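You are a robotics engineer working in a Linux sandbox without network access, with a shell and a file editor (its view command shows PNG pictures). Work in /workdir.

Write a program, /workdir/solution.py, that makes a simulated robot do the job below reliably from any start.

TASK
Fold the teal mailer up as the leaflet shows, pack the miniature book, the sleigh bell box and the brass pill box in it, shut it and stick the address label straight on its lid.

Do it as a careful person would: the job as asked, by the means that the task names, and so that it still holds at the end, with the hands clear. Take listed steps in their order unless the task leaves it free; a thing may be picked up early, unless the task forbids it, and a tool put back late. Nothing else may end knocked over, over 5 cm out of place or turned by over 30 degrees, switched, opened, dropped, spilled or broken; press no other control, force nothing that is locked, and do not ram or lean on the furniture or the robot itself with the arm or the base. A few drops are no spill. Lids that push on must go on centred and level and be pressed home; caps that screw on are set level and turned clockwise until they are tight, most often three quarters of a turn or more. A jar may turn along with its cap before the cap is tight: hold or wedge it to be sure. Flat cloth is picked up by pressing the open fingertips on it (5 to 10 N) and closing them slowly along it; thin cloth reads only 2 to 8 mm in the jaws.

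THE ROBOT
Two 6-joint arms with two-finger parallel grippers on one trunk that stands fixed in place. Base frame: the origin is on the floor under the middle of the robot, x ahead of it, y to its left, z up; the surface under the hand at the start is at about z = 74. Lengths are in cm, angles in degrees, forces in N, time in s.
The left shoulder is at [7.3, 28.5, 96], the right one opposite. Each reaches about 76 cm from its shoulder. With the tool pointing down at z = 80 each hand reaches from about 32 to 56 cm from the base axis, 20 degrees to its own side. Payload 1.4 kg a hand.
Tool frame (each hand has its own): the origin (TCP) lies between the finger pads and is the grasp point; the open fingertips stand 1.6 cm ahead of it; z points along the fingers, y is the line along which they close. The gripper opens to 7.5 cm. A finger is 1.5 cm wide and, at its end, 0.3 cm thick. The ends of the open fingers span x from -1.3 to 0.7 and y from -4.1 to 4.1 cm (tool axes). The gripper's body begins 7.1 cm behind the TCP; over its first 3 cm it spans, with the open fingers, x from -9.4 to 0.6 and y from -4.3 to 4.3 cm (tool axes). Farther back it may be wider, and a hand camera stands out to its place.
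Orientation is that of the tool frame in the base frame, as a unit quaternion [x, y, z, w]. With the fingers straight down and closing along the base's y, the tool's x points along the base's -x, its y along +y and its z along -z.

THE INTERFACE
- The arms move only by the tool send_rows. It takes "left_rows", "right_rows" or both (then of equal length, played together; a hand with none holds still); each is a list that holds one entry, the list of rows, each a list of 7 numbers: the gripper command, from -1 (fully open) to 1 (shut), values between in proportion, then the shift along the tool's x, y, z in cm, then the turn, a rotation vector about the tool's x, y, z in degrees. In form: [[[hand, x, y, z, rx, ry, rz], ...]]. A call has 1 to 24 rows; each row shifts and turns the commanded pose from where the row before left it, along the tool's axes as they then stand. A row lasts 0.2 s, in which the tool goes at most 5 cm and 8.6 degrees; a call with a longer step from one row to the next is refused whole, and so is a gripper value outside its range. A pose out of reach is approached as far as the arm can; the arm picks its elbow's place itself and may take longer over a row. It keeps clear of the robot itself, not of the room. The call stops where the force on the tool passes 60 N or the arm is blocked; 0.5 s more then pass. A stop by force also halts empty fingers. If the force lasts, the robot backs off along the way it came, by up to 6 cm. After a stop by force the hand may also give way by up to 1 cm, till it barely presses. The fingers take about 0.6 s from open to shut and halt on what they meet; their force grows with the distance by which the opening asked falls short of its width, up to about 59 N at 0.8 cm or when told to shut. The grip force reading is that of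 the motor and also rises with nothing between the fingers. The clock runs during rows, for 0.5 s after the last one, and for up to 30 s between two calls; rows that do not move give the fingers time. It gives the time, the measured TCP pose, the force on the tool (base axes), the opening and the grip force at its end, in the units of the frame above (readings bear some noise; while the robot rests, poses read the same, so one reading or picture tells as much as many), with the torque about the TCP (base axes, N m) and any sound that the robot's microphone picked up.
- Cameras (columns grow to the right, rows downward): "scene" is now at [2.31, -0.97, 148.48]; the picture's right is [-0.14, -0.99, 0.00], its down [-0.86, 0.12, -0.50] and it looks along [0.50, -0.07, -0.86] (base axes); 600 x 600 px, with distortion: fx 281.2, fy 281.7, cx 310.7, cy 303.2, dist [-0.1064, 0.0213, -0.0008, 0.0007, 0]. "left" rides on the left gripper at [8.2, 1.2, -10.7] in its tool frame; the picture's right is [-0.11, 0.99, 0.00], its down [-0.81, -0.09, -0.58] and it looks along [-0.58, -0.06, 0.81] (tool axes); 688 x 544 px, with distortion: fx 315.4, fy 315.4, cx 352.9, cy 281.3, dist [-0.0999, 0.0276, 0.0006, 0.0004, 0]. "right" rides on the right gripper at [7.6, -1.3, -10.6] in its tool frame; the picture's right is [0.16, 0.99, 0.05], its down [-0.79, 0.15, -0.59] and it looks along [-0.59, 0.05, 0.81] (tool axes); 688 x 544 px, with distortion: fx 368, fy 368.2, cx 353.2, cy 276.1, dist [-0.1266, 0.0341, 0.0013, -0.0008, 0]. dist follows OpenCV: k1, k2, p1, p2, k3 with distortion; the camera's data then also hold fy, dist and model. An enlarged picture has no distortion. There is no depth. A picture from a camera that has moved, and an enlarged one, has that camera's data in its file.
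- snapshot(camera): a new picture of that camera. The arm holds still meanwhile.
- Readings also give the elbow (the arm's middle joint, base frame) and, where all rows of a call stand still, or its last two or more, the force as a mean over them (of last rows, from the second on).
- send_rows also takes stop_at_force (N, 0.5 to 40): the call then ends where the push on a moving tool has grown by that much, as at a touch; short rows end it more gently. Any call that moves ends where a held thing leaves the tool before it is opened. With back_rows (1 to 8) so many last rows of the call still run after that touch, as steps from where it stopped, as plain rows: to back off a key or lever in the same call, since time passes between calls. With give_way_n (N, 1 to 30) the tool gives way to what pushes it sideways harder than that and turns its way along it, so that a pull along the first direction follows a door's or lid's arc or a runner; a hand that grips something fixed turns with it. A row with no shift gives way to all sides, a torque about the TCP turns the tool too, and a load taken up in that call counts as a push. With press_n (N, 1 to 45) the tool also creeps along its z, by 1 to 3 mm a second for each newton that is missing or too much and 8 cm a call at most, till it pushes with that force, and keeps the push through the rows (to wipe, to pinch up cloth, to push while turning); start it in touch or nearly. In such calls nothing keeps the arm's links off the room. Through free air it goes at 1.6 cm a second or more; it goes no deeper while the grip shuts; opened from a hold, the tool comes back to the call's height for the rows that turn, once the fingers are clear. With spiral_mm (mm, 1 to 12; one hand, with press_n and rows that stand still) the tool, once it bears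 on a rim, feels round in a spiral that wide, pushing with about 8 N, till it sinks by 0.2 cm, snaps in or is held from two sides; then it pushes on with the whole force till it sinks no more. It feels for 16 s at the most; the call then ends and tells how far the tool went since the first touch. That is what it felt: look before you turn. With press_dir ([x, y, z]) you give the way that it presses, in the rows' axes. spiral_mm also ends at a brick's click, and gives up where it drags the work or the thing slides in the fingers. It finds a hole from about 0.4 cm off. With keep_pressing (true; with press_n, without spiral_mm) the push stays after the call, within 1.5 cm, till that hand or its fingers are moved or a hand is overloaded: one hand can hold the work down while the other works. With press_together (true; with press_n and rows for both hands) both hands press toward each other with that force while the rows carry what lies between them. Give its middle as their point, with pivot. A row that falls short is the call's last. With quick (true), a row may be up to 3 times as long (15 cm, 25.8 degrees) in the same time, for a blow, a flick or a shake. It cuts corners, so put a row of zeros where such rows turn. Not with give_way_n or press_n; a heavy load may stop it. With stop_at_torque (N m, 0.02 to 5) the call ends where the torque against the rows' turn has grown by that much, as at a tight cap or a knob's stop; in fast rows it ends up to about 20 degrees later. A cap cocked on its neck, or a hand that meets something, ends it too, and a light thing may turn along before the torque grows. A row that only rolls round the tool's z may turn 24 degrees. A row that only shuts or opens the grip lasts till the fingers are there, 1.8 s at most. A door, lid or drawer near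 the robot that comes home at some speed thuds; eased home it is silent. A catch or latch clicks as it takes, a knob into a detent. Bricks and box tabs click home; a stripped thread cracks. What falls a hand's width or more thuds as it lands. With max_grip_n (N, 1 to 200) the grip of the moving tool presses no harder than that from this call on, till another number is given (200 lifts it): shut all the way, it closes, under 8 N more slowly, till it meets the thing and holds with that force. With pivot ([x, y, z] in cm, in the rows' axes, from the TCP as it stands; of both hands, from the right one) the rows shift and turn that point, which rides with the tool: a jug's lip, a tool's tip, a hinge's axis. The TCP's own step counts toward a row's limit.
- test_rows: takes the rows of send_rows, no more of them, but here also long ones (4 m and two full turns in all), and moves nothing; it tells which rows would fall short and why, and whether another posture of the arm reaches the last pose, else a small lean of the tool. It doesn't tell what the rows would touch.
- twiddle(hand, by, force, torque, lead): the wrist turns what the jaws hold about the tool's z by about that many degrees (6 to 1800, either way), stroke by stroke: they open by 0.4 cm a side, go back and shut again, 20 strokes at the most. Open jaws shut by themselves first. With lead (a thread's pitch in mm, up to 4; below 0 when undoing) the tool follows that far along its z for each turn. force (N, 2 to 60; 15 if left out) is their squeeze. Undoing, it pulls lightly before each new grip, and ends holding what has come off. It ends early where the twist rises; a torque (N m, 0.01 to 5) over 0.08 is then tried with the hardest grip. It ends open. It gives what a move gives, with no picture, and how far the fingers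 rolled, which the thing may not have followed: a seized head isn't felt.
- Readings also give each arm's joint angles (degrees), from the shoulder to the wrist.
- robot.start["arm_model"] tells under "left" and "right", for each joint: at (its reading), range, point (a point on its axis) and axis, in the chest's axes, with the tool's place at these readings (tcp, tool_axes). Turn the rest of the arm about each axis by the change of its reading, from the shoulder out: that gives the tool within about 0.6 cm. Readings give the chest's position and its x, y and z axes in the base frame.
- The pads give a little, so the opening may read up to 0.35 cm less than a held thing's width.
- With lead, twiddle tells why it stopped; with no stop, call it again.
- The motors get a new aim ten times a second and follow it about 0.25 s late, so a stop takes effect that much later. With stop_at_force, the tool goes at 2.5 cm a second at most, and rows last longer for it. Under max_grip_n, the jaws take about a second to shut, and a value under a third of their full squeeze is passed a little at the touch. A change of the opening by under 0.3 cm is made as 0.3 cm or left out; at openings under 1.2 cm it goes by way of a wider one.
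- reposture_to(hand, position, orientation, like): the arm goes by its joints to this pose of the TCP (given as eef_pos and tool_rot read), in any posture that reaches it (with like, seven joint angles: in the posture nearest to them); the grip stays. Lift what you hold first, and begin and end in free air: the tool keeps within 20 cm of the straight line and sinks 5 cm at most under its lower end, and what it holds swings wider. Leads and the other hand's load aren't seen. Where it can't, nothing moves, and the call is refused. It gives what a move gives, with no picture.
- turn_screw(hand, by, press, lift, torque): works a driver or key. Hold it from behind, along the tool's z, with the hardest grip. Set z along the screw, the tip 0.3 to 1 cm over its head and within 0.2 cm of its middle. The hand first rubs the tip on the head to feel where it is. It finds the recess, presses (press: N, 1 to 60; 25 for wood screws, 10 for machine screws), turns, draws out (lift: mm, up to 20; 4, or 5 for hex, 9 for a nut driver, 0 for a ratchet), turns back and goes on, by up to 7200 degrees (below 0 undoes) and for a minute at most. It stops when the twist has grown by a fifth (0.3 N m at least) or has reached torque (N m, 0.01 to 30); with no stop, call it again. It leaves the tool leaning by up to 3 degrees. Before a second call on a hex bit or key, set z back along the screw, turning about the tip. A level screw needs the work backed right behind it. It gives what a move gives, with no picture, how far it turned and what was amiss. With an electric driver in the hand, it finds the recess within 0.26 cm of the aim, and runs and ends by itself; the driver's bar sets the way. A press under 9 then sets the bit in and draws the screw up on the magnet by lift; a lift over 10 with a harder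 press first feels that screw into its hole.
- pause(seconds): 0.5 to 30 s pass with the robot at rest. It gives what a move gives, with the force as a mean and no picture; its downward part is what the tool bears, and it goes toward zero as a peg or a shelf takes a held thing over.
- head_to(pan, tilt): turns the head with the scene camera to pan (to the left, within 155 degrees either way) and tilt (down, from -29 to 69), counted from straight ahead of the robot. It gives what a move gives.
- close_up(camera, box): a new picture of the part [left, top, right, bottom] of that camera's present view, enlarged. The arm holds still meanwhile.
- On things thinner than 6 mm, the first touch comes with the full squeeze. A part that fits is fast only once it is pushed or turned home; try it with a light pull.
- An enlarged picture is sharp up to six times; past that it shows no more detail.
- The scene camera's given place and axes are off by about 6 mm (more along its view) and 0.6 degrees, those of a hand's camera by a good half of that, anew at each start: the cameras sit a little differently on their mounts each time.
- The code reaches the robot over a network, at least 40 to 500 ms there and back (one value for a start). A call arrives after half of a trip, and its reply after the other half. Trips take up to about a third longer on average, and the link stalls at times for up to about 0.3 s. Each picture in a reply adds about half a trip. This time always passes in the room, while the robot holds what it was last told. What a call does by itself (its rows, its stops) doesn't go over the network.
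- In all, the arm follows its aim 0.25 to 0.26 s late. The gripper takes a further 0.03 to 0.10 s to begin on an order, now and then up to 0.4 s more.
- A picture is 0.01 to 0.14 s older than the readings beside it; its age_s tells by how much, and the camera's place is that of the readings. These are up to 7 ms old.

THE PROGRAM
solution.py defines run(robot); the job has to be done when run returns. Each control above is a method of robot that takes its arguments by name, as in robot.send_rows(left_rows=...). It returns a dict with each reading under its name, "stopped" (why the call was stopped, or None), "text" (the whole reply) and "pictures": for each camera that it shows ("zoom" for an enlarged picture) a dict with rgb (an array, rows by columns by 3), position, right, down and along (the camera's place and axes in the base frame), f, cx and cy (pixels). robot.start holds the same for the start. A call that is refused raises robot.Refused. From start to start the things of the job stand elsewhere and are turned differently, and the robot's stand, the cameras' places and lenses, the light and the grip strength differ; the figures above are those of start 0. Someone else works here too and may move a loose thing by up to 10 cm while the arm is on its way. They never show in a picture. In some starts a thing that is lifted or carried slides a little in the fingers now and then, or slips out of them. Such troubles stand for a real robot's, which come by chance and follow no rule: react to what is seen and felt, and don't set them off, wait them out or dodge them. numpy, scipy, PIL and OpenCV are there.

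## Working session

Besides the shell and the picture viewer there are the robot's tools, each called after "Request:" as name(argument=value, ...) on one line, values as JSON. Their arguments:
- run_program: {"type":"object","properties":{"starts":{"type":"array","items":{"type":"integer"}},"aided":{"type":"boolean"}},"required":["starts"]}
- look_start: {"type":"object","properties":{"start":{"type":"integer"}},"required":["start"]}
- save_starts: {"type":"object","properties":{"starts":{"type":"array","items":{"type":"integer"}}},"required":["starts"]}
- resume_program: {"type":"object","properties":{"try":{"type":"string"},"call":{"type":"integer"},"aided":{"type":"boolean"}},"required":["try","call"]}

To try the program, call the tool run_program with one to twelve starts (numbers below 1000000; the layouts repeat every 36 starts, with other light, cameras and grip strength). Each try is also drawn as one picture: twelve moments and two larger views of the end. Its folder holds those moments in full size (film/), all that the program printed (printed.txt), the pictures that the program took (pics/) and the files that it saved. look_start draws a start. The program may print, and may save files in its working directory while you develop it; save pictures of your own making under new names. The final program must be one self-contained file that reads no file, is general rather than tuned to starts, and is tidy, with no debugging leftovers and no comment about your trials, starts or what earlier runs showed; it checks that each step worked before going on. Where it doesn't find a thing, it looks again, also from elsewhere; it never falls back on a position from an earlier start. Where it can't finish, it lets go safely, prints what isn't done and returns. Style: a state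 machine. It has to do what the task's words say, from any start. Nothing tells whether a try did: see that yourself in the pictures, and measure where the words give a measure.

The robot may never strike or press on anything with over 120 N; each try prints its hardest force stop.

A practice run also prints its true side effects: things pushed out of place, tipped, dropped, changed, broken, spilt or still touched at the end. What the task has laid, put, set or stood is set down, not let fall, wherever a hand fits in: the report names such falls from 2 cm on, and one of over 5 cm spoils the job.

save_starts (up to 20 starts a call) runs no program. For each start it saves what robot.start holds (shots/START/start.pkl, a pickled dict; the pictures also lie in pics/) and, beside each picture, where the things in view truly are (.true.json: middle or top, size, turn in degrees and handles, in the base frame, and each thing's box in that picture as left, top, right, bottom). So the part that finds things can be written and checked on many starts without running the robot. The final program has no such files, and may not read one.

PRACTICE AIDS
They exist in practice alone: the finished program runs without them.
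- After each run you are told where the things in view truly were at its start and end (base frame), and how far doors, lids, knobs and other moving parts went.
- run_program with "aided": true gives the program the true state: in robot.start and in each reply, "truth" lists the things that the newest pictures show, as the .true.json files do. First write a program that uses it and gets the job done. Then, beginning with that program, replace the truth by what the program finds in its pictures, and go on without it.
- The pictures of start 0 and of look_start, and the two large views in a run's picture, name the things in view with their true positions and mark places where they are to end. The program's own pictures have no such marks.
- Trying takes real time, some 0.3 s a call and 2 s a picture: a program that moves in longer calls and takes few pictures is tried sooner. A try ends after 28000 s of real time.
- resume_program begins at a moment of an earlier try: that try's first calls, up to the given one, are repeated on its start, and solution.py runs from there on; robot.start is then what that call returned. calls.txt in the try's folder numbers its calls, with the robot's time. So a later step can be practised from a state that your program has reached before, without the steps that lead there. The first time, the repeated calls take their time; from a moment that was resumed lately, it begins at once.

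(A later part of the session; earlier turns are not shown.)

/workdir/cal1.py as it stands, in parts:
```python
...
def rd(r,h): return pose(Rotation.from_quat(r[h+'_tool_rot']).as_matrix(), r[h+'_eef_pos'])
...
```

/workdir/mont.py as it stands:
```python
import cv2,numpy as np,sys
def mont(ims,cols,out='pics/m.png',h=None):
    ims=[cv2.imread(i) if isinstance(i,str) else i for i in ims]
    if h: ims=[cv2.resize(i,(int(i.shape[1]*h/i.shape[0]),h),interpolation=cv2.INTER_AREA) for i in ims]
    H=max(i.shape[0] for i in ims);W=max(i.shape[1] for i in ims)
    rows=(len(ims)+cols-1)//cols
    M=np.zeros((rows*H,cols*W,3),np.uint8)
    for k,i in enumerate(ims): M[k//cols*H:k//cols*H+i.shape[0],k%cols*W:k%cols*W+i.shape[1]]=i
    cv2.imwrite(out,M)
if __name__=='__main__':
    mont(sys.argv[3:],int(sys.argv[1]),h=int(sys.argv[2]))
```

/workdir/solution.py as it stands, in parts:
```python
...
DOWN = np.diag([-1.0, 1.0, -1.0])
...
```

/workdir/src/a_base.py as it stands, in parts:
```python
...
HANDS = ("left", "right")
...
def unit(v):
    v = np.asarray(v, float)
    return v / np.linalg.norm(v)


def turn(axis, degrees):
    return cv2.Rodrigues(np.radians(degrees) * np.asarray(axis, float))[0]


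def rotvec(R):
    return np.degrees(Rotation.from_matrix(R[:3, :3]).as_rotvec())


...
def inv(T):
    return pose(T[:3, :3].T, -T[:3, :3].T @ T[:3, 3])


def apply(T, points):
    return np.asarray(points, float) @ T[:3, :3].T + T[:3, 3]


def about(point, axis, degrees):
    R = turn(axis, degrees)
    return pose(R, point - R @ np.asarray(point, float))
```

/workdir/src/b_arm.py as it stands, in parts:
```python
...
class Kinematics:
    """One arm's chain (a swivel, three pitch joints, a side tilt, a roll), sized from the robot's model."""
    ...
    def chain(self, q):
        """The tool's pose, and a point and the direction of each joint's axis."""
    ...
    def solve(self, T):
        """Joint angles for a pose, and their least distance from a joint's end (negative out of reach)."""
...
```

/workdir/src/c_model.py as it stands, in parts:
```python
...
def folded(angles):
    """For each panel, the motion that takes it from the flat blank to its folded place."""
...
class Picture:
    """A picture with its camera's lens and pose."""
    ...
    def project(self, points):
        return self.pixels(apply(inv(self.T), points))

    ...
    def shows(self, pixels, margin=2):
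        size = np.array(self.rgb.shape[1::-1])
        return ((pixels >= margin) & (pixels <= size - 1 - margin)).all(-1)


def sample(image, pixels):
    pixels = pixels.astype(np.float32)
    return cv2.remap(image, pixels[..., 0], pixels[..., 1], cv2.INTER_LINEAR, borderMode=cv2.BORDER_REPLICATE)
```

```bash
cd /workdir; cat > tips.py <<'E'
from cal1 import *
def apex(gray,pic,C,y):
    # C: tool->camera
    u=pic.pixels(apply(C,[[.45,y,1.6],[.55,y+.1*np.sign(y),0]]));d=unit(u[0]-u[1]);e=np.array([-d[1],d[0]])
    s=np.arange(-28,28,.25);pts=u[0]+s[:,None,None]*-d+s[None,:,None]*e
    im=sample(gray,pts);hi=np.median(im[:20]);lo=np.percentile(im[-20:],10)
    if hi<2*lo or im[:20].min()<.7*hi: return None
    m=im<(hi+lo)/2;r=np.where(m.any(1))[0][0]
    return pts[r,int(np.where(m[r+6])[0].mean())],im
out=[];ims=[]
for s in range(36):
    st=pickle.load(open(f'shots/{s}/start.pkl','rb'))
    for h in HANDS:
        pic=Picture(st['pictures'][h]);pic.T=inv(rd(st,h))@pic.T;g=pic.rgb[...,1].astype('f4')
        a=[apex(g,pic,inv(pic.T),y) for y in (-3.87,3.87)]
        if any(x is None for x in a): continue
        out.append((pic.T[:3,3],pic.rays([x[0] for x in a])))
def res(x): return np.ravel([np.cross(unit(r),np.array([x[0],sg*x[1],1.55])-o) for o,rs in out for r,sg in zip(rs,(-1,1))])
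R=least_squares(res,[.4,3.9],loss='soft_l1',f_scale=.4);print(len(out),R.x,R.fun.std())
E
python3 tips.py
cat > src/d_rig.py <<'E'


class Trouble(Exception):
    """A step of the job cannot be carried out."""


OPEN = 7.5
FRICTION_LAG = np.array([0.14, 0.33, 0.27, 0.2, 0.3, 0.3])
MID_POSTURE = np.array([0.0, 30.0, 100.0, 35.0, 0.0, 0.0])
# Spreads of an arm's errors: joint zeros, gains and bends, swivel play, link lengths, base, camera aim.
ARM_SPREAD = np.repeat([2.5, 0.25, 0.2, 0.15, 0.23, 0.9, 0.8, 0.3], [6, 6, 6, 1, 4, 3, 3, 3])


def twist(x, centre=np.zeros(3)):
    return pose(p=x[:3]) @ about(centre, x[3:], 1.0)


def between(A, B, share):
    return pose(A[:3, :3] @ turn(rotvec(inv(A) @ B), share), A[:3, 3] + share * (B[:3, 3] - A[:3, 3]))


def apart(A, B):
    return np.linalg.norm(A[:3, 3] - B[:3, 3]), np.linalg.norm(rotvec(inv(A) @ B))


class Arm:
    """An arm's readings and command, and the calibration that links them to the hand's true pose."""

    def __init__(self, start, name):
        self.name, self.side = name, 1 if name == "right" else -1
        self.kinematics = Kinematics(start, name)
        self.read(start)
        self.command, self.grip = self.reading, self.opening
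        self.given_mount = inv(self.reading) @ Picture(start["pictures"][name]).T
        self.camera_at = self.given_mount[:3, 3]
        self.errors, self.lead = np.zeros(len(ARM_SPREAD)), np.zeros(6)
        self.trim, self.sightings = np.zeros(3), []
        self.aim = self.pose()

    def read(self, reply):
        self.reading = pose(Rotation.from_quat(reply[self.name + "_tool_rot"]).as_matrix(),
                            reply[self.name + "_eef_pos"])
        self.opening = reply[self.name + "_opening"]
        self.force = np.array(reply[self.name + "_contact_force"])

    def mount(self):
        return pose(self.given_mount[:3, :3] @ turn(self.errors[29:], 1.0), self.camera_at)

    def model(self, q, play, slopes=False):
        """The true tool pose at these joint readings, and if asked how it changes with the errors."""
        e = self.errors
        swing = (q - MID_POSTURE - [35 * self.side, 0, 0, 0, 0, 0]) / [50, 50, 50, 50, 50, 80]
        T, points, axes = self.kinematics.chain(
            q + e[:6] + e[6:12] * swing + e[12:18] * swing ** 2 + np.eye(6)[0] * e[18] * play)
        links = np.diff(points[:5], axis=0) / self.kinematics.lengths[:, None]
        T = twist(e[23:29], points[0]) @ pose(p=e[19:23] @ links) @ T
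        if not slopes:
            return T
        camera = T @ self.mount()
        joints = np.c_[np.radians(np.cross(axes, camera[:3, 3] - points)), axes]
        base = np.c_[np.radians(np.cross(np.eye(3), camera[:3, 3] - points[0])), np.eye(3)]
        return T, np.vstack([joints, joints * swing[:, None], joints * swing[:, None] ** 2, joints[0] * play,
                             np.c_[links, 0 * links], np.eye(6)[:3], base,
                             np.c_[np.zeros((3, 3)), camera[:3, :3].T]]).T

    def play(self):
        return self.lead[0] / FRICTION_LAG[0]

    def true(self, reading):
        return pose(p=self.trim) @ self.model(self.kinematics.solve(reading)[0], self.play())

    def pose(self):
        return self.true(self.reading)

    def joints_for(self, T):
        """The joint readings at which the hand truly has this pose, and their spare range."""
        reading = T
        for _ in range(3):
            reading = reading @ inv(self.true(reading)) @ T
        return self.kinematics.solve(reading)

    def calibrate(self):
        """Fits the errors to the camera poses that were measured against the mailer."""
        for _ in range(5):
            H, g = np.diag(ARM_SPREAD ** -2.0), -self.errors / ARM_SPREAD ** 2
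            for q, play, seen, spread in self.sightings:
                T, J = self.model(q, play, slopes=True)
                camera = T @ self.mount()
                miss = np.r_[seen[:3, 3] - camera[:3, 3], rotvec(seen @ inv(camera))]
                weight = np.linalg.inv(spread + 0.08 ** 2 * np.eye(6))
                H, g = H + J.T @ weight @ J, g + J.T @ weight @ miss
            self.errors = self.errors + np.linalg.solve(H, g)


class Rig:
    """Moves the hands along paths of true poses and takes pictures."""

    def __init__(self, robot):
        self.robot = robot
        self.left, self.right = (Arm(robot.start, name) for name in HANDS)
        self.arms = {-1: self.left, 1: self.right}
        self.scene_mount = np.eye(4)
        self.heard = ""

    def take(self, reply):
        for arm in self.arms.values():
            arm.read(reply)
        self.heard += "".join(line for line in reply["text"].splitlines(True) if "sound" in line or "heard" in line)
        return reply

    def wait(self, seconds=0.5):
        self.take(self.robot.pause(seconds=seconds))

    def move(self, paths, speed=10.0, **options):
        """Leads hands through their stations, all in step. A station is a pose or (pose, opening)."""
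        tracks = {arm: [(arm.aim, arm.grip)] for arm in paths}
        for stations in zip(*paths.values()):
            legs = {}
            for arm, station in zip(paths, stations):
                start, grip = tracks[arm][-1]
                legs[arm] = (start, grip, *(station if isinstance(station, tuple) else (station, grip)))
            rows = max(max(np.divide(apart(A, B), (0.2 * speed, min(7.0, 2.5 + 0.5 * speed))))
                       for A, _, B, _ in legs.values())
            rows = max(1, math.ceil(rows - 0.02))
            for arm, (A, a, B, b) in legs.items():
                tracks[arm] += [(between(A, B, k / rows), a + (b - a) * k / rows) for k in range(1, rows + 1)]
        return self.follow({arm: track[1:] for arm, track in tracks.items()}, options)

    def follow(self, tracks, options):
        joints = {arm: [arm.joints_for(T) for T, _ in [(arm.aim, 0)] + track] for arm, track in tracks.items()}
        for arm, postures in joints.items():
            worst = min(postures[1:], key=lambda posture: posture[1])
            if worst[1] < 0.5:
                raise Trouble(f"the {arm.name} hand cannot reach along its path (joints {worst[0].round()})")
        for first in range(0, len(next(iter(tracks.values()))), 24):
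            rows = {}
            for arm, track in tracks.items():
                rows[arm.name + "_rows"] = [[self.row(arm, *track[k], joints[arm][k][0], joints[arm][k + 1][0])
                                             for k in range(first, min(first + 24, len(track)))]]
            reply = self.take(self.robot.send_rows(**rows, **options))
            lost = [arm for arm in tracks if max(np.divide(apart(arm.command, arm.reading), (7.0, 10.0))) > 1]
            if reply["stopped"] or lost:
                for arm in tracks:
                    arm.command, arm.aim = arm.reading, arm.pose()
                raise Trouble(f"a move was cut short ({reply['stopped']})")
        return reply

    @staticmethod
    def row(arm, aim, grip, before, after):
        """The row for one step; each joint's command leads by what its friction holds it back."""
        arm.lead = np.clip(arm.lead + after - before, -FRICTION_LAG, FRICTION_LAG)
        command = arm.kinematics.chain(after + arm.lead)[0]
        step = inv(arm.command) @ command
        shift, spin = step[:3, 3], rotvec(step)
        share = 1 / max(1.0, np.linalg.norm(shift) / 4.9, np.linalg.norm(spin) / 8.5)
        arm.command, arm.aim, arm.grip = arm.command @ pose(turn(spin, share), shift * share), aim, grip
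        return [float(v) for v in (np.clip(1 - 2 * grip / OPEN, -1, 1), *shift * share, *spin * share)]

    def picture(self, arm=None, box=None):
        """A picture from a hand's camera or the head's, with the camera's calibrated pose."""
        name = arm.name if arm else "scene"
        if box is None:
            picture = Picture(self.robot.snapshot(camera=name)["pictures"][name])
        else:
            picture = Picture(self.robot.close_up(camera=name, box=[int(v) for v in box])["pictures"]["zoom"])
        picture.arm = arm
        if arm:
            arm.reading = picture.T @ inv(arm.given_mount)
            picture.T = arm.pose() @ arm.mount()
        else:
            picture.T = picture.T @ self.scene_mount
        return picture
E
cat > src/e_vision.py <<'E'


NAMES = list(PANELS)
PATTERN_SCALE, PATTERN_CORNER = 20, np.array([-24.0, -13.0])


def pattern_map():
    """The flat blank as a raster that holds each spot's panel number."""
    raster = np.full((44 * PATTERN_SCALE, 48 * PATTERN_SCALE), -1, np.int16)
    for k, outline in [*enumerate(panel[3] for panel in PANELS.values()), *((-1, slot) for slot in SLOTS)]:
        cv2.fillPoly(raster, [np.round((outline - PATTERN_CORNER) * PATTERN_SCALE).astype(np.int32)], k)
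    return raster


PATTERN = pattern_map()


def panel_at(points):
    cells = np.round((np.clip(points[..., :2], -99, 99) - PATTERN_CORNER) * PATTERN_SCALE).astype(int)
    return PATTERN[np.clip(cells[..., 1], 0, len(PATTERN) - 1), np.clip(cells[..., 0], 0, PATTERN.shape[1] - 1)]


def edge_samples():
    """Points along every panel's rim: place, outward direction, panel, and the panel beyond it or -1."""
    rows = []
    for k, outline, sense in ([(k, panel[3], 1) for k, panel in enumerate(PANELS.values())]
                              + [(0, slot, -1) for slot in SLOTS]):
        outline = np.array(outline, float)
        sense *= np.sign(cv2.contourArea(outline.astype(np.float32), True))
        for a, b in zip(outline, np.roll(outline, -1, 0)):
            count = max(1, int(np.linalg.norm(b - a) / 0.45))
            outward = sense * unit([b[1] - a[1], a[0] - b[0]])
            rows += [[*(a + (b - a) * (i + 0.5) / count), CARD / 2, *outward, 0, k] for i in range(count)]
    rows = np.array(rows)
    return rows[:, :3], rows[:, 3:6], rows[:, 6].astype(int), panel_at(rows[:, :3] + 0.12 * rows[:, 3:6])


RIM, RIM_OUT, RIM_PANEL, RIM_BEYOND = edge_samples()


def carried_by(name):
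    """Which panels turn along with this one."""
    def hangs_on(other):
        return other is not None and (other == name or hangs_on(PANELS[other][0]))
    return np.array([hangs_on(other) for other in NAMES])


def teal_of(picture):
    """How teal each pixel is: in grey levels, and as a share of its brightness."""
    if not hasattr(picture, "teal"):
        image = cv2.GaussianBlur(picture.rgb.astype(np.float32), (0, 0), 0.7)
        red, green, blue = image.transpose(2, 0, 1)
        level = (green + blue) / 2 - red
        share = (level - np.maximum(np.abs(green - blue) - 0.6 * level, 0)) / ((green + blue) / 2 + 8)
        picture.teal = np.dstack([level, share, red])
    return picture.teal


class Mailer:
    """Where the mailer lies and how far each crease is folded."""

    def __init__(self, T):
        self.T, self.angles = T, {name: 0.0 for name in NAMES[1:]}

    def places(self, **changes):
        return np.array([self.T @ place for place in folded({**self.angles, **changes}).values()])

    def place(self, name, angles=None):
        return self.T @ folded({**self.angles, **(angles or {})})[name]


def first_hit(places, eye, points):
    """The share of the way from the eye to each point at which a panel is met first."""
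    nearest = np.full(len(points), np.inf)
    for k, place in enumerate(places):
        back = inv(place)
        start, ends = apply(back, eye), apply(back, points)
        for face in (0.0, CARD):
            share = (face - start[2]) / (ends[:, 2] - start[2] + 1e-9)
            hit = (panel_at(start + share[:, None] * (ends - start)) == k) & (share > 0)
            nearest = np.where(hit, np.minimum(nearest, share), nearest)
    return nearest


def visible_rim(picture, places):
    """The rim points at which teal should end in a picture: places, panels, pixels and outward normals."""
    eye, R = picture.T[:3, 3], places[RIM_PANEL, :3, :3]
    points = np.einsum("nij,nj->ni", R, RIM) + places[RIM_PANEL, :3, 3]
    outward, normal = np.einsum("nij,nj->ni", R, RIM_OUT), R[:, :, 2]
    distance = np.linalg.norm(eye - points, axis=1)
    view = (eye - points) / distance[:, None]
    facing = (view * normal).sum(1)
    across = np.cross(np.cross(normal, outward), view)
    across *= (np.sign((across * outward).sum(1)) / (np.linalg.norm(across, axis=1) + 1e-9))[:, None]
    cut = RIM_BEYOND < 0
    points = points + CARD / 2 * np.where(cut[:, None], np.sign(facing)[:, None] * normal, across)
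    pixels = picture.project(points)
    normals = picture.project(points + 0.02 * across) - pixels
    along = picture.project(points + 0.02 * np.cross(normal, outward)) - pixels
    along /= np.linalg.norm(along, axis=1, keepdims=True) + 1e-9
    normals -= along * (normals * along).sum(1, keepdims=True)
    normals /= np.linalg.norm(normals, axis=1, keepdims=True) + 1e-9
    open_beyond = np.isinf(first_hit(places, eye, points + 0.2 * across))
    cut_shows = cut & ((view * outward).sum(1) * CARD * picture.focal[0] / distance > 2.0)
    keep = ((first_hit(places, eye, points) > 1 - 0.6 / distance) & (open_beyond | cut_shows)
            & (np.abs(facing) > 0.12) & picture.shows(pixels, 4) & (-view @ picture.T[:3, 2] > 0.3))
    return points[keep], RIM_PANEL[keep], pixels[keep], normals[keep]


def find_edges(picture, pixels, normals, reach):
    """How far along each normal the teal ends, within a reach in pixels, and whether it does."""
    steps = np.arange(-int(reach.max()) - 4, int(reach.max()) + 4.1, 0.5)
    spots = pixels[:, None] + steps[None, :, None] * normals[:, None]
    level, share, _ = sample(teal_of(picture), spots).transpose(2, 0, 1)
    inside = picture.shows(spots, 1)
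    steps, drop = steps[5:-5], level[:, 3:-7] - level[:, 7:-3]
    fits = ((share[:, :-10] > 0.2) & (level[:, 8:-2] < 0.62 * level[:, :-10]) & inside[:, :-10] & inside[:, 10:]
            & (np.abs(steps) <= reach[:, None]) & (drop >= np.roll(drop, 1, 1)) & (drop >= np.roll(drop, -1, 1)))
    merit = fits * drop / (np.abs(level[:, :-10]) + 10) * np.exp(-0.5 * (steps / reach[:, None]) ** 2)
    rows, best = np.arange(len(pixels)), np.clip(merit.argmax(1), 1, len(steps) - 2)
    before, peak, after = (drop[rows, best + k] for k in (-1, 0, 1))
    nudge = 0.25 * (before - after) / np.minimum(before - 2 * peak + after, -1e-3)
    return steps[best] + np.clip(nudge, -0.5, 0.5), merit[rows, best] > 0.12


def fit_mailer(mailer, pictures, slide, creases, cameras, reaches):
    """Fits the model's rim to the pictures, changing the mailer and the pictures' camera poses.

    slide, creases and cameras give how far the mailer's place (cm), its angles (degrees, by name) and each
    camera (cm, degrees) may be off; reaches are the search widths of the rounds, in cm. Returns for each
    panel how many rim points were expected and how many matched, and the covariance of the unknowns.
    """
    spread = np.r_[slide, slide, 5 * slide, list(creases.values()), np.repeat(np.ravel(cameras), 3)] + 1e-4
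    total, first_camera = np.zeros(len(spread)), 3 + len(creases)
    for reach in reaches:
        places, blocks, misses, scales, panels = mailer.places(), [], [], [], []
        expected = np.zeros(len(NAMES))
        for k, picture in enumerate(pictures):
            points, panel, pixels, normals = visible_rim(picture, places)
            expected += np.bincount(panel, minlength=len(NAMES))
            if not len(points):
                continue
            width = np.clip(reach * picture.focal[0] / np.linalg.norm(points - picture.T[:3, 3], axis=1), 2.5, 70)
            miss, found = find_edges(picture, pixels, normals, width)
            slope = np.stack([((picture.project(points + 0.01 * e) - pixels) * normals).sum(1) * 100
                              for e in np.eye(3)], 1)

            def turning(centre):
                return np.radians(np.cross(points - centre, slope))

            J = np.zeros((len(points), len(spread)))
            J[:, :2], J[:, 2] = slope[:, :2], turning(mailer.T[:3, 3])[:, 2]
            for j, name in enumerate(creases):
                _, crease, outward, _ = PANELS[name]
                place = places[NAMES.index(name)]
                axis = place[:3, :3] @ [outward[1], -outward[0], 0]
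                J[:, 3 + j] = turning(apply(place, [*crease, CARD / 2])) @ axis * carried_by(name)[panel]
            J[:, first_camera + 6 * k:][:, :6] = -np.c_[slope, turning(picture.T[:3, 3])]
            blocks.append(J[found])
            misses.append(miss[found])
            scales.append(width[found] / 4)
            panels.append(panel[found])
        if not blocks:
            return expected, 0 * expected, np.diag(spread ** 2)
        J, miss, scale, panel = (np.concatenate(part) for part in (blocks, misses, scales, panels))
        step = np.zeros(len(spread))
        for widen in (3.0, 2.0, 1.4, 1.0, 1.0, 1.0):
            weight = 0.3 / ((widen * scale) ** 2 + (miss - J @ step) ** 2)
            H = J.T @ (weight[:, None] * J) + np.diag(spread ** -2.0)
            step = np.linalg.solve(H, J.T @ (weight * miss) - total / spread ** 2)
        total += step
        mailer.T = twist([*step[:2], 0, 0, 0, step[2]], mailer.T[:3, 3]) @ mailer.T
        for name, change in zip(creases, step[3:]):
            mailer.angles[name] += change
        for picture, change in zip(pictures, step[first_camera:].reshape(-1, 6)):
            picture.T = twist(change, picture.T[:3, 3]) @ picture.T
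    matched = np.bincount(panel[np.abs(miss - J @ step) < 1.6 * scale], minlength=len(NAMES))
    return expected, matched, np.linalg.inv(H)


def table_grid(z, step=0.5):
    xs, ys = np.meshgrid(np.arange(0, 100, step), np.arange(-75, 75, step), indexing="ij")
    return np.dstack([xs, ys, np.full_like(xs, z)])


def search_blank(picture, table):
    """The flat blank's rough pose, and the share of it that shows as teal."""
    grid = table_grid(table)
    pixels = picture.project(grid)
    teal = ((sample(teal_of(picture), pixels)[..., 1] > 0.22) & picture.shows(pixels)).astype(np.float32)
    spots = np.dstack(np.meshgrid(*[np.arange(-31, 31.1, 0.5)] * 2, indexing="ij"))
    best = (0.0, np.eye(4))
    for yaw in range(0, 360, 4):
        shape = (panel_at(spots @ turn(Z, yaw)[:2, :2]) >= 0).astype(np.float32)
        _, cover, _, (column, row) = cv2.minMaxLoc(
            cv2.filter2D(teal, -1, shape / shape.sum(), borderType=cv2.BORDER_CONSTANT))
        if cover > best[0]:
            best = (cover, pose(turn(Z, yaw), grid[row, column]))
    return best[::-1]


TIP_CORNER = np.array([0.3, 3.88, 1.55])


def sight_fingertips(arm, pictures):
    """The camera's place on the hand, from the open fingertips' dark outlines against the table."""
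    lens, rays = pictures[0], []
    grey = np.percentile([picture.rgb[..., 1] for picture in pictures], 70, axis=0).astype(np.float32)
    for side in (-1, 1):
        corner = TIP_CORNER * [1, side, 1]
        tip, root = lens.pixels(apply(inv(arm.mount()), [corner, corner + [0.1, 0.1 * side, -1.6]]))
        along, steps = unit(root - tip), np.arange(-36, 36, 0.25)
        spots = tip + steps[:, None, None] * along + steps[None, :, None] * [along[1], -along[0]]
        patch = sample(grey, spots)
        dark = patch < (np.median(patch[:40]) + np.percentile(patch[-20:], 10)) / 2
        _, parts = cv2.connectedComponents(dark.astype(np.uint8))
        finger = parts == np.bincount(parts[-1][dark[-1]], minlength=1).argmax()
        row = finger.any(1).argmax()
        if not 0 < row < len(steps) - 30:
            raise Trouble(f"the {arm.name} fingertips do not show in their camera")
        ray = lens.rays(spots[row, int(np.flatnonzero(finger[row + 6]).mean())])[0]
        rays.append(unit(arm.mount()[:3, :3] @ lens.T[:3, :3].T @ ray))
    depths = np.linalg.lstsq(np.c_[-rays[0], rays[1]], 2 * TIP_CORNER * Y, rcond=None)[0]
    return TIP_CORNER * [1, 0, 1] - depths @ rays / 2
E
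```

```text
/workdir/tips.py:9: RuntimeWarning: Mean of empty slice.
  return pts[r,int(np.where(m[r+6])[0].mean())],im
numpy/_core/_methods.py:144: RuntimeWarning: invalid value encountered in scalar divide
  ret = ret.dtype.type(ret / rcount)
Traceback (most recent call last):
  File "/workdir/tips.py", line 15, in <module>
    a=[apex(g,pic,inv(pic.T),y) for y in (-3.87,3.87)]
       ~~~~^^^^^^^^^^^^^^^^^^^^
  File "/workdir/tips.py", line 9, in apex
    return pts[r,int(np.where(m[r+6])[0].mean())],im
                 ~~~^^^^^^^^^^^^^^^^^^^^^^^^^^^^
ValueError: cannot convert float NaN to integer
```

```bash
cd /workdir; sed -i 's/^    return pts\[r,int/    if not m[r+6].any(): return None\n    return pts[r,int/' tips.py; python3 tips.py
cat > src/f_job.py <<'E'


def hand(lean=(0, 0), heading=0.0):
    """Fingers down with the gripper's bulge toward the heading, the top leaning by degrees toward (x, y)."""
    return turn([-lean[1], lean[0], 0], 1.0) @ turn(Z, heading) @ DOWN


TIP = np.array([0.0, 0.0, 1.6])


def tip_at(point, R, spot=TIP):
    """The tool pose that puts a spot of the hand at a point."""
    return pose(R, point - R @ spot)


def polar(size, degrees):
    return size * np.array([math.cos(math.radians(degrees)), math.sin(math.radians(degrees))])


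class Bench:
    """What the robot knows of its work, and the moves and looks that all steps share."""

    def __init__(self, robot):
        self.rig = Rig(robot)
        self.arms = self.rig.arms
        self.mailer = None

    def swing(self, goals, speed=20.0):
        """Brings hands to their stations by turning each joint evenly."""
        paths = {}
        for arm, goal in goals.items():
            T, grip = goal if isinstance(goal, tuple) else (goal, arm.grip)
            start, (end, spare) = arm.joints_for(arm.aim)[0], arm.joints_for(T)
            if spare < 0.5:
                raise Trouble(f"the {arm.name} hand cannot reach its station (joints {end.round()})")
            paths[arm] = [(arm.true(arm.kinematics.chain(q)[0]), grip) for q in np.linspace(start, end, 6)[1:]]
        self.rig.move(paths, speed)

    def rest(self, arm):
        return pose(hand((-15, 0)), (32, -36 * arm.side, 100))

    def overview(self):
        """An enlarged picture of the mailer from the head."""
        corners = np.vstack([apply(place, np.c_[PANELS[name][3], np.zeros(len(PANELS[name][3]))])
                             for name, place in zip(NAMES, self.mailer.places())])
        pixels = self.scene.project(corners)
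        middle, half = (pixels.min(0) + pixels.max(0)) / 2, np.ptp(pixels, axis=0).max() / 2 + 18
        return self.rig.picture(box=np.clip([*middle - half, *middle + half], 0, len(self.scene.rgb)))

    def find_blank(self):
        self.swing({arm: (self.rest(arm), OPEN) for arm in self.arms.values()})
        for pan, tilt in ((0, 62), (20, 55), (-20, 55)):
            self.rig.take(self.rig.robot.head_to(pan=pan, tilt=tilt))
            self.scene = self.rig.picture()
            T, cover = search_blank(self.scene, 74.0)
            if cover > 0.55:
                break
        else:
            raise Trouble("the flat mailer is not to be seen")
        self.mailer = Mailer(T)
        view = self.overview()
        given = view.T
        fit_mailer(self.mailer, [view], 3.0, {}, [(1.5, 0.7)], (2.5, 1.5, 0.8, 0.4, 0.2))
        shift = pose(p=given[:3, 3] - view.T[:3, 3])
        self.mailer.T = shift @ self.mailer.T
        self.rig.scene_mount = inv(given) @ shift @ view.T
        self.scene.T = self.scene.T @ self.rig.scene_mount
        return "calibrate"

    def calibrate(self):
        """Looks at the blank from many poses with each hand and fits the arms' errors."""
        for arm in self.arms.values():
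            s, pictures = arm.side, []
            middle = apply(self.mailer.T, (0, 5, 0))
            for (x, y, z), lean, heading in (((0, 0, 14), (-10, 5), 20), ((-6, 6, 10), (0, 0), -20),
                                             ((-9, 10, 8), (-20, 20), -50), ((6, 10, 7), (-5, -10), 0),
                                             ((12, 0, 12), (-25, 10), 30), ((3, -7, 6), (-10, 25), 60),
                                             ((-5, -6, 10), (10, 20), 95), ((-12, 0, 6), (-25, 0), 120),
                                             ((-6, 8, 6), (15, 10), 80), ((-10, 3, 7), (0, 35), 10)):
                goal = pose(hand((lean[0], -s * lean[1]), s * heading), middle + [x, -s * y, z])
                self.swing({arm: (self.within_reach(arm, goal), OPEN)})
                self.rig.wait()
                picture = self.rig.picture(arm)
                pictures.append(picture)
                reaches = (4.0, 3.0, 2.0) * (len(arm.sightings) < 2) + (1.5, 0.8, 0.4, 0.2, 0.2)
                expected, matched, spread = fit_mailer(self.mailer, [picture], 0.0, {}, [(2.0, 5.0)], reaches)
                if matched.sum() > 90:
                    arm.sightings.append((arm.kinematics.solve(arm.reading)[0], arm.play(), picture.T, spread[3:, 3:]))
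                    log(arm.name, int(expected.sum()), matched.sum(), 'miss', picture.T[:3, 3] - (arm.pose() @ arm.mount())[:3, 3])
                    arm.calibrate()
            if len(arm.sightings) < 5:
                raise Trouble(f"the {arm.name} hand's camera does not find the mailer")
            for _ in range(3):
                arm.camera_at = sight_fingertips(arm, pictures)
                arm.calibrate()
            log(arm.camera_at - arm.given_mount[:3, 3], arm.errors)
            self.swing({arm: self.rest(arm)})
        return "try1"

    @staticmethod
    def within_reach(arm, T, spot=TIP, spare=6.0):
        """The pose, leaned toward the shoulder about a spot of the hand as far as the joints need."""
        point = apply(T, spot)
        axis = unit(np.cross(point - arm.kinematics.base, Z))
        options = [about(point, axis, lean) @ T for lean in range(0, 60, 2)]
        return next((option for option in options if arm.joints_for(option)[1] >= spare), T)
E
cat > src/z_dev.py <<'E'


import pickle, traceback, time, glob
np.set_printoptions(precision=2, suppress=True, linewidth=220)
LOG = None
def log(*a):
    global LOG
    if LOG is None: LOG = open('log.txt', 'w')
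    print(f'[{Spy.n}]', *[round(float(x), 2) if isinstance(x, (float, np.floating)) else x for x in a], file=LOG, flush=True)
SHORT = {'front wall': 'front', 'back wall': 'back', 'lid': 'lid', 'tuck flap': 'tuck'}
for _w, _s in (('left', -1), ('right', 1)):
    SHORT.update({f'{_w} outer wall': ('outer', _s), f'{_w} wall top': ('top', _s), f'{_w} inner wall': ('inner', _s), f'{_w} front ear': ('front ear', _s), f'{_w} back ear': ('back ear', _s), f'{_w} lid wing': ('wing', _s)})
def nm(n): return n if isinstance(n, str) else {'outer': 'O', 'top': 'T', 'inner': 'I', 'front ear': 'FE', 'back ear': 'BE', 'wing': 'W'}[n[0]] + 'l r'[n[1] + 1]
def fmt(a): return ' '.join(f'{nm(n)}={a[n]:.0f}' for n in NAMES if n in a and abs(a[n]) > .9)
def parse(truth):
    a, m = {}, None
    for t in truth or []:
        if t['name'][12:] in SHORT and t['name'].startswith('teal'): a[SHORT[t['name'][12:]]] = t['now']
        if t['name'] == 'teal mailer': m = t
    return a, m
class Spy:
    n = 0; truth = None
    def __init__(s, robot): s.r = robot; s.start = robot.start; s.Refused = robot.Refused
    def __getattr__(s, name):
        def f(**k):
            r = getattr(s.r, name)(**k); Spy.n += 1
            if r['pictures']:
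                Spy.truth = r.get('truth')
            extra = [l for l in r['text'].splitlines() if not l.startswith(('left_', 'right_', 'clock', 'chest', 'head pan', 'left joints allow', 'right joints allow'))]
            if extra and not r['pictures']: log('TEXT', extra)
            return r
        return f
_pic = Rig.picture
def _picture(self, arm=None, box=None):
    p = _pic(self, arm, box); tag = f'p{Spy.n:03d}_{arm.name[0] if arm else "s"}'
    cv2.imwrite(tag + '.jpg', p.rgb[..., ::-1], [cv2.IMWRITE_JPEG_QUALITY, 97, cv2.IMWRITE_JPEG_SAMPLING_FACTOR, cv2.IMWRITE_JPEG_SAMPLING_FACTOR_444])
    m = JOB.mailer
    pickle.dump(dict(T=p.T, focal=p.focal, centre=p.centre, dist=p.dist, truth=Spy.truth, M=m and (m.T, dict(m.angles)), hands={a.side: (a.pose(), a.opening) for a in self.arms.values()}), open(tag + '.pk', 'wb'))
    return p
Rig.picture = _picture
def plain(o):
    if type(o).__module__ == Arm.__module__ and not isinstance(o, type): return {'__c': type(o).__name__, **{k: plain(v) for k, v in vars(o).items() if k not in ('robot', 'teal', 'arm', 'arms')}}
    return o
def unplain(d):
    if isinstance(d, dict) and '__c' in d:
        o = object.__new__(globals()[d['__c']]); vars(o).update({k: unplain(v) for k, v in d.items() if k != '__c'}); return o
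    return d
def restore(path, robot):
    state, d = pickle.load(open(path, 'rb')); job = unplain(d)
    job.arms = job.rig.arms = {-1: job.rig.left, 1: job.rig.right}; job.rig.robot = robot
    return state, job
def run(robot):
    global JOB
    robot = Spy(robot)
    if robot.start.get('clock', 1) > 0:
        state, job = restore(f'/workdir/runs/{RESUME[0]}/ck{RESUME[1]:03d}.pkl', robot); Spy.n = RESUME[1]; state = RESUME[2] or state
    else:
        state, job = 'find_blank', Job(robot)
    JOB = job
    try:
        while state and state != STOP:
            log('STATE', state, 'cpu', time.process_time())
            state = getattr(job, state)()
            job.rig.wait()
            pickle.dump((state, plain(job)), open(f'ck{Spy.n:03d}.pkl', 'wb'))
        log('END', state)
    except Exception:
        log(traceback.format_exc()[-900:])
E
cat > src/y_try.py <<'E'


class Job(Bench):
    def peek(self, tag, *arms):
        for a in arms: self.rig.picture(a)
        self.overview(); a, m = parse(Spy.truth)
        log(tag, fmt(a), m and (m['centre'], m['yaw'], m['tilt']), *[x for a in self.arms.values() for x in ('|', apply(inv(self.mailer.T) @ a.pose(), TIP), self.mailer.T[:3, :3].T @ (a.aim[:3, 3] - a.pose()[:3, 3]))])
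    def try1(self):
        M = self.mailer.T; L, R = self.rig.left, self.rig.right
        self.peek('start'); log(M[:3, 3], rotvec(M))
        Rl = hand((-25, 0), 90); Rr = hand((0, -25), 180)
        self.swing({L: (M @ tip_at((-7, -1, 6), Rl), 0), R: (M @ tip_at((5, -14, 6), Rr), 0)})
        self.rig.move({L: [M @ tip_at((-7, -1, -1), Rl)], R: [M @ tip_at((5, -14, -1), Rr)]}, 4)
        self.peek('touch', L, R)
        self.rig.move({L: [M @ tip_at((-7, -1, -3), Rl)], R: [M @ tip_at((5, -14, -.2), Rr)]}, 4)
        return 'try2'
    def try2(self):
        M = self.mailer.T; L, R = self.rig.left, self.rig.right
        Rr = hand((0, -25), 180)
        for v, z in ((-12, -.1), (-11.5, 0), (-11.5, 1), (-11.3, 2), (-10, 3), (-7, 3), (-12, 3), (-5, 3), (-12, 3)):
            self.rig.move({R: [M @ tip_at((5, v, z), Rr)]}, 3)
            self.peek((v, z), R)
E
cat > build.sh <<'E'
#!/bin/bash
# build.sh [try call [state [stop]]]
cd /workdir
{ cat src/*.py; echo "RESUME=('$1',${2:-0},'$3'); STOP='$4'"; } > solution.py
python3 -c "import runpy;runpy.run_path('solution.py')"
E
chmod +x build.sh; ./build.sh
```

```text
13 [0.69 3.86] 0.2966636791694125
```

```bash
cd /workdir; sed -i 's/TIP_CORNER = np.array(\[0.3, 3.88, 1.55\])/TIP_CORNER = np.array([0.62, 3.88, 1.6])/' src/e_vision.py; ./build.sh
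```

```text
(no output)
```

Request:
run_program(starts=[35], aided=true)

```text
start 35: the program ran to its end; ended at 121 s after 104 calls; force stops 0; side effects: none; picture: runs/008_start35/film.png
truly, at the start (base frame, cm): teal mailer middle [34.4, 3.1, 74.4], turned -84.0 degrees; miniature book middle [29.8, -30.0, 75.7], turned 179.0 degrees; teal mailer inside top [34.8, 3.1, 74.6], turned -84.0 degrees; sleigh bell box middle [41.8, -31.4, 75.9], turned 89.0 degrees; brass pill box middle [36.0, -29.1, 75.8], turned -105.0 degrees; address label middle [35.6, 40.6, 81.8], turned -105.0 degrees; teal mailer left outer wall middle [33.0, 16.0, 74.4], turned to -0.0 degrees (shut 90.0, open 0.0); teal mailer left front ear middle [24.2, 14.2, 74.4], turned to -0.0 degrees (shut 90.0, open 0.0); teal mailer left wall top middle [32.6, 19.5, 74.4], turned to 0.0 degrees (shut 90.0, open 0.0); teal mailer front wall middle [25.4, 2.1, 74.4], turned to 0.0 degrees (shut 90.0, open 0.0); teal mailer left back ear middle [42.0, 16.1, 74.4], turned to 0.0 degrees (shut 90.0, open 0.0); teal mailer right inner wall middle [36.5, -16.7, 74.4], turned to 0.0 degrees (shut 90.0, open 0.0); teal mailer back wall middle [43.4, 4.0, 74.4], turned to -0.0 degrees (shut 90.0, open 0.0); teal mailer left inner wall middle [32.3, 22.9, 74.4], turned to 0.0 degrees (shut 90.0, open 0.0); order tray middle [36.0, -30.0, 74.9], turned -92.0 degrees; teal mailer right wall top middle [36.1, -13.3, 74.4], turned to 0.0 degrees (shut 90.0, open 0.0)
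truly, at the end (base frame, cm): teal mailer middle [34.4, 3.1, 74.4], turned -84.0 degrees; miniature book middle [29.8, -30.0, 75.7], turned 179.0 degrees; teal mailer inside top [34.8, 3.1, 74.6], turned -84.0 degrees; sleigh bell box middle [41.8, -31.4, 75.9], turned 89.0 degrees; brass pill box middle [36.0, -29.1, 75.8], turned -105.0 degrees; address label middle [35.6, 40.6, 81.8], turned -105.0 degrees; teal mailer left outer wall middle [33.0, 16.0, 74.4], turned to -0.0 degrees (shut 90.0, open 0.0); teal mailer left front ear middle [24.2, 14.2, 74.4], turned to -0.0 degrees (shut 90.0, open 0.0); teal mailer left wall top middle [32.6, 19.5, 74.4], turned to 0.0 degrees (shut 90.0, open 0.0); teal mailer front wall middle [25.4, 2.1, 74.4], turned to 0.0 degrees (shut 90.0, open 0.0); teal mailer left back ear middle [42.0, 16.1, 74.4], turned to 0.0 degrees (shut 90.0, open 0.0); teal mailer right front ear middle [26.8, -9.9, 74.4], turned to -0.0 degrees (shut 90.0, open 0.0); teal mailer back wall middle [43.4, 4.0, 74.4], turned to -0.0 degrees (shut 90.0, open 0.0); teal mailer left inner wall middle [32.3, 22.9, 74.4], turned to 0.0 degrees (shut 90.0, open 0.0); teal mailer right outer wall middle [35.7, -9.8, 74.4], turned to -0.0 degrees (shut 90.0, open 0.0); teal mailer right wall top middle [36.1, -13.3, 74.4], turned to 0.0 degrees (shut 90.0, open 0.0)
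truly, parts that move: teal mailer left outer wall turns from 90 (shut) to 0 (open) degrees: -0 at the start, -0 to -0 on the way, -0 at the end; teal mailer left front ear turns from 90 (shut) to 0 (open) degrees: -0 at the start, -0 to -0 on the way, -0 at the end; teal mailer left wall top turns from 90 (shut) to 0 (open) degrees: 0 at the start, 0 to 0 on the way, 0 at the end; teal mailer front wall turns from 90 (shut) to 0 (open) degrees: 0 at the start, 0 to 0 on the way, 0 at the end; teal mailer left back ear turns from 90 (shut) to 0 (open) degrees: 0 at the start, 0 to 0 on the way, 0 at the end; teal mailer right inner wall turns from 90 (shut) to 0 (open) degrees: 0 at the start, 0 to 0 on the way, 0 at the end; teal mailer back wall turns from 90 (shut) to 0 (open) degrees: -0 at the start, -0 to -0 on the way, -0 at the end; teal mailer left inner wall turns from 90 (shut) to 0 (open) degrees: 0 at the start, 0 to 0 on the way, 0 at the end
```

```bash
cd /workdir; cat $(ls -d runs/* | tail -1)/log.txt
```

```text
[0] STATE find_blank cpu 0.41
[5] STATE calibrate cpu 0.8
[8] left 313 270 miss [1.08 0.79 0.05]
[11] left 326 263 miss [-0.06  0.25 -0.17]
[14] left 305 241 miss [-0.02  0.09 -0.03]
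[17] left 183 144 miss [0.04 0.05 0.06]
[20] left 160 144 miss [-0.1  -0.03  0.03]
[23] left 177 158 miss [ 0.11 -0.29  0.21]
[26] left 177 162 miss [-0.12 -0.33  0.05]
[27] TEXT ["left hand out of reach, approached as far as the arm can: row 9 (row 9: the arm would meet the robot's body; short by 0.6 cm and 3.0 degrees)"]
[29] left 220 159 miss [-0.03 -0.09 -0.15]
[32] left 277 151 miss [-0.05 -0.62  0.07]
[35] left 345 237 miss [ 0.13 -0.08  0.01]
[35] [-0.25  0.11  0.13] [-0.21  0.1   0.49  1.73 -0.2   0.45 -0.03 -0.16 -0.27 -0.35 -0.24  0.07  0.06 -0.05  0.04 -0.13 -0.   -0.04 -0.16  0.14  0.21  0.01 -0.18  1.03  0.48 -0.44  0.56 -0.9  -0.02 -0.22 -0.16 -0.1 ]
[39] right 334 299 miss [-0.21  0.45 -0.55]
[42] right 382 331 miss [-0.23  0.11  0.1 ]
[45] right 332 273 miss [-0.1   0.03  0.14]
[48] right 217 190 miss [ 0.01 -0.01  0.07]
[51] right 178 166 miss [ 0.5  -0.34 -0.22]
[54] right 185 180 miss [0.11 0.02 0.05]
[57] right 191 181 miss [0.05 0.09 0.  ]
[58] TEXT ["right hand out of reach, approached as far as the arm can: row 10 (row 10: the arm would meet the robot's body; short by 0.5 cm and 2.0 degrees)"]
[60] right 264 230 miss [ 0.14 -0.05 -0.22]
[63] right 324 228 miss [ 0.18  0.14 -0.  ]
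[66] right 337 245 miss [-0.03 -0.02 -0.05]
[66] [ 0.15 -0.25  0.12] [-0.53  0.55 -0.1  -2.08 -1.25  0.62  0.38 -0.05 -0.26 -0.33 -0.26 -0.07 -0.05 -0.07  0.2  -0.23 -0.03 -0.01 -0.19  0.13  0.17  0.06  0.02 -0.92  0.15 -0.1  -0.38 -1.16 -0.05 -0.01  0.37 -0.19]
[68] STATE try1 cpu 2.9
[69] start  ([34.4, 3.1, 74.4], -84.0, 0) | [-32.39   2.11  21.79] [-0.24 -1.17  2.04] | [38.59 -6.26 23.2 ] [ 0.34 -0.12  0.65]
[69] [34.69  3.4  74.59] [  0.     0.   -84.05]
[70] TEXT ["right hand out of reach, approached as far as the arm can: row 15 (row 15: the arm would meet the robot's body; short by 1.3 cm and 3.0 degrees)"]
[71] TEXT ["right hand out of reach, approached as far as the arm can: row 2 (row 2: the arm would meet the robot's body; short by 0.4 cm and 0.0 degrees)"]
[74] touch  ([34.4, 3.1, 74.4], -84.0, 0) | [-5.79 -1.01  3.49] [-1.16 -0.12 -4.46] | [  5.37 -12.85   5.34] [-0.36 -1.21 -6.37]
[76] STATE try2 cpu 3.02
[79] (-12, -0.1)  ([34.4, 3.1, 74.4], -84.0, 0) | [-5.75 -1.23  1.64] [-1.2   0.1  -4.61] | [  5.12 -10.94   6.07] [-0.12 -1.12 -6.19]
[82] (-11.5, 0)  ([34.4, 3.1, 74.4], -84.0, 0) | [-5.74 -1.22  1.64] [-1.2   0.09 -4.61] | [  5.51 -10.27   6.15] [-0.5  -1.29 -6.18]
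[85] (-11.5, 1)  ([34.4, 3.1, 74.4], -84.0, 0) | [-5.74 -1.22  1.64] [-1.2   0.09 -4.61] | [  5.31 -10.16   7.17] [-0.3 -1.4 -6.2]
[88] (-11.3, 2)  ([34.4, 3.1, 74.4], -84.0, 0) | [-5.74 -1.22  1.64] [-1.2   0.09 -4.61] | [ 5.4  -9.88  8.17] [-0.38 -1.47 -6.2 ]
[91] (-10, 3)  ([34.4, 3.1, 74.4], -84.0, 0) | [-5.75 -1.22  1.64] [-1.19  0.09 -4.61] | [ 5.48 -8.43  9.19] [-0.46 -1.62 -6.21]
[94] (-7, 3)  ([34.4, 3.1, 74.4], -84.0, 0) | [-5.74 -1.22  1.64] [-1.2   0.09 -4.61] | [ 5.89 -5.6   8.96] [-0.87 -1.45 -5.98]
[97] (-12, 3)  ([34.4, 3.1, 74.4], -84.0, 0) | [-5.74 -1.22  1.64] [-1.2   0.09 -4.61] | [  5.64 -10.42   9.24] [-0.61 -1.63 -6.26]
[100] (-5, 3)  ([34.4, 3.1, 74.4], -84.0, 0) | [-5.74 -1.22  1.64] [-1.2   0.09 -4.61] | [ 5.79 -3.9   8.9 ] [-0.78 -1.16 -5.93]
[103] (-12, 3)  ([34.4, 3.1, 74.4], -84.0, 0) | [-5.75 -1.23  1.64] [-1.2   0.1  -4.61] | [  5.54 -10.36   9.18] [-0.53 -1.7  -6.2 ]
[104] END None
```

```bash
cd /workdir; python3 - <<'E'
s=open('src/d_rig.py').read()
s=s.replace('''            lost = [arm for arm in tracks if max(np.divide(apart(arm.command, arm.reading), (7.0, 10.0))) > 1]
            if reply["stopped"] or lost:''','''            if reply["stopped"] or "out of reach" in reply["text"]:''')
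open('src/d_rig.py','w').write(s)
E
./build.sh; cat > lg <<'E'
#!/bin/bash
cd /workdir; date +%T; n=$(ls runs | tail -1 | cut -c1-3); for d in runs/${n}_*; do echo $d; grep -v ' miss \[' $d/log.txt | tail -${1:-60} | cut -c1-${2:-230}; done
E
chmod +x lg
```

```text
(no output)
```

Request:
run_program(starts=[15], aided=true)

```text
start 15: the program ran to its end; ended at 63 s after 39 calls; force stops 0; side effects: none; picture: runs/009_start15/film.png
truly, at the start (base frame, cm): teal mailer middle [42.3, 0.6, 74.4], turned -102.0 degrees; miniature book middle [30.2, -32.8, 75.7], turned 15.0 degrees; teal mailer inside top [42.7, 0.6, 74.5], turned -102.0 degrees; sleigh bell box middle [31.5, -45.4, 75.8], turned -6.0 degrees; brass pill box middle [34.5, -39.5, 75.7], turned -63.0 degrees; address label middle [44.6, 35.9, 81.7], turned -89.0 degrees; order tray middle [32.0, -39.6, 74.9], turned -169.0 degrees; teal mailer right inner wall middle [38.1, -18.8, 74.4], turned to 0.0 degrees (shut 90.0, open 0.0); label feeder middle [48.3, 35.9, 78.0], turned -89.0 degrees; teal mailer right wall top middle [38.8, -15.5, 74.4], turned to 0.0 degrees (shut 90.0, open 0.0); teal mailer right front ear middle [31.0, -9.3, 74.4], turned to -0.0 degrees (shut 90.0, open 0.0); teal mailer right outer wall middle [39.6, -12.1, 74.4], turned to -0.0 degrees (shut 90.0, open 0.0); teal mailer left inner wall middle [46.5, 20.1, 74.4], turned to 0.0 degrees (shut 90.0, open 0.0); teal mailer right back ear middle [48.5, -13.1, 74.4], turned to 0.0 degrees (shut 90.0, open 0.0); teal mailer left front ear middle [36.2, 14.4, 74.4], turned to -0.0 degrees (shut 90.0, open 0.0); mailing carton left flap middle [62.1, 33.3, 83.6], turned to 7.0 degrees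 (shut -90.0, open 60.0)
truly, at the end (base frame, cm): teal mailer middle [42.3, 0.6, 74.4], turned -102.0 degrees; miniature book middle [30.2, -32.8, 75.7], turned 15.0 degrees; teal mailer inside top [42.7, 0.6, 74.5], turned -102.0 degrees; sleigh bell box middle [31.5, -45.4, 75.8], turned -6.0 degrees; brass pill box middle [34.5, -39.5, 75.7], turned -63.0 degrees; address label middle [44.6, 35.9, 81.7], turned -89.0 degrees; teal mailer back wall middle [51.2, -1.3, 74.4], turned to -0.0 degrees (shut 90.0, open 0.0); teal mailer front wall middle [33.5, 2.6, 74.4], turned to 0.0 degrees (shut 90.0, open 0.0); teal mailer left back ear middle [53.6, 10.6, 74.4], turned to 0.0 degrees (shut 90.0, open 0.0); teal mailer left outer wall middle [45.1, 13.4, 74.4], turned to -0.0 degrees (shut 90.0, open 0.0); teal mailer right back ear middle [48.5, -13.1, 74.4], turned to 0.0 degrees (shut 90.0, open 0.0); teal mailer right outer wall middle [39.6, -12.1, 74.4], turned to -0.0 degrees (shut 90.0, open 0.0); teal mailer lid middle [59.9, -3.2, 74.4], turned to -0.0 degrees (shut 90.0, open 0.0); teal mailer left wall top middle [45.8, 16.8, 74.4], turned to 0.0 degrees (shut 90.0, open 0.0); teal mailer left front ear middle [36.2, 14.4, 74.4], turned to -0.0 degrees (shut 90.0, open 0.0); teal mailer right wall top middle [38.8, -15.5, 74.4], turned to 0.0 degrees (shut 90.0, open 0.0)
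truly, parts that move: teal mailer right inner wall turns from 90 (shut) to 0 (open) degrees: 0 at the start, 0 to 0 on the way, 0 at the end; teal mailer right wall top turns from 90 (shut) to 0 (open) degrees: 0 at the start, 0 to 0 on the way, 0 at the end; teal mailer right front ear turns from 90 (shut) to 0 (open) degrees: -0 at the start, -0 to -0 on the way, -0 at the end; teal mailer right outer wall turns from 90 (shut) to 0 (open) degrees: -0 at the start, -0 to -0 on the way, -0 at the end; teal mailer left inner wall turns from 90 (shut) to 0 (open) degrees: 0 at the start, 0 to 0 on the way, 0 at the end; teal mailer right back ear turns from 90 (shut) to 0 (open) degrees: 0 at the start, 0 to 0 on the way, 0 at the end; teal mailer left front ear turns from 90 (shut) to 0 (open) degrees: -0 at the start, -0 to -0 on the way, -0 at the end; mailing carton left flap turns from -90 (shut) to 60 (open) degrees: 7 at the start, 7 to 7 on the way, 7 at the end
```

```bash
/workdir/lg
```

```text
08:25:37
runs/009_start15
[0] STATE find_blank cpu 0.34
[5] STATE calibrate cpu 0.72
[35] [ 0.14  0.3  -0.26] [-0.1   0.41 -0.87  3.18 -1.48  0.06 -0.13  0.07  0.1  -0.15 -0.44 -0.    0.11 -0.05  0.28 -0.02  0.01  0.04 -0.05 -0.16  0.02 -0.06 -0.01  0.16 -0.23 -0.28  0.26 -0.56 -0.01 -0.02 -0.25  0.04]
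[39] Traceback (most recent call last):
  File "solution.py", line 778, in run
    state = getattr(job, state)()
  File "solution.py", line 668, in calibrate
    self.swing({arm: (self.within_reach(arm, goal), OPEN)})
    ~~~~~~~~~~^^^^^^^^^^^^^^^^^^^^^^^^^^^^^^^^^^^^^^^^^^^^^
  File "solution.py", line 624, in swing
    self.rig.move(paths, speed)
    ~~~~~~~~~~~~~^^^^^^^^^^^^^^
  File "solution.py", line 319, in move
    return self.follow({arm: track[1:] for arm, track in tracks.items()}, options)
           ~~~~~~~~~~~^^^^^^^^^^^^^^^^^^^^^^^^^^^^^^^^^^^^^^^^^^^^^^^^^^^^^^^^^^^^
  File "solution.py", line 326, in follow
    raise Trouble(f"the {arm.name} hand cannot reach along its path (joints {worst[0].round()})")
<run_path>.Trouble: the right hand cannot reach along its path (joints [33. 72. 14. 87.  2. 16.])
```

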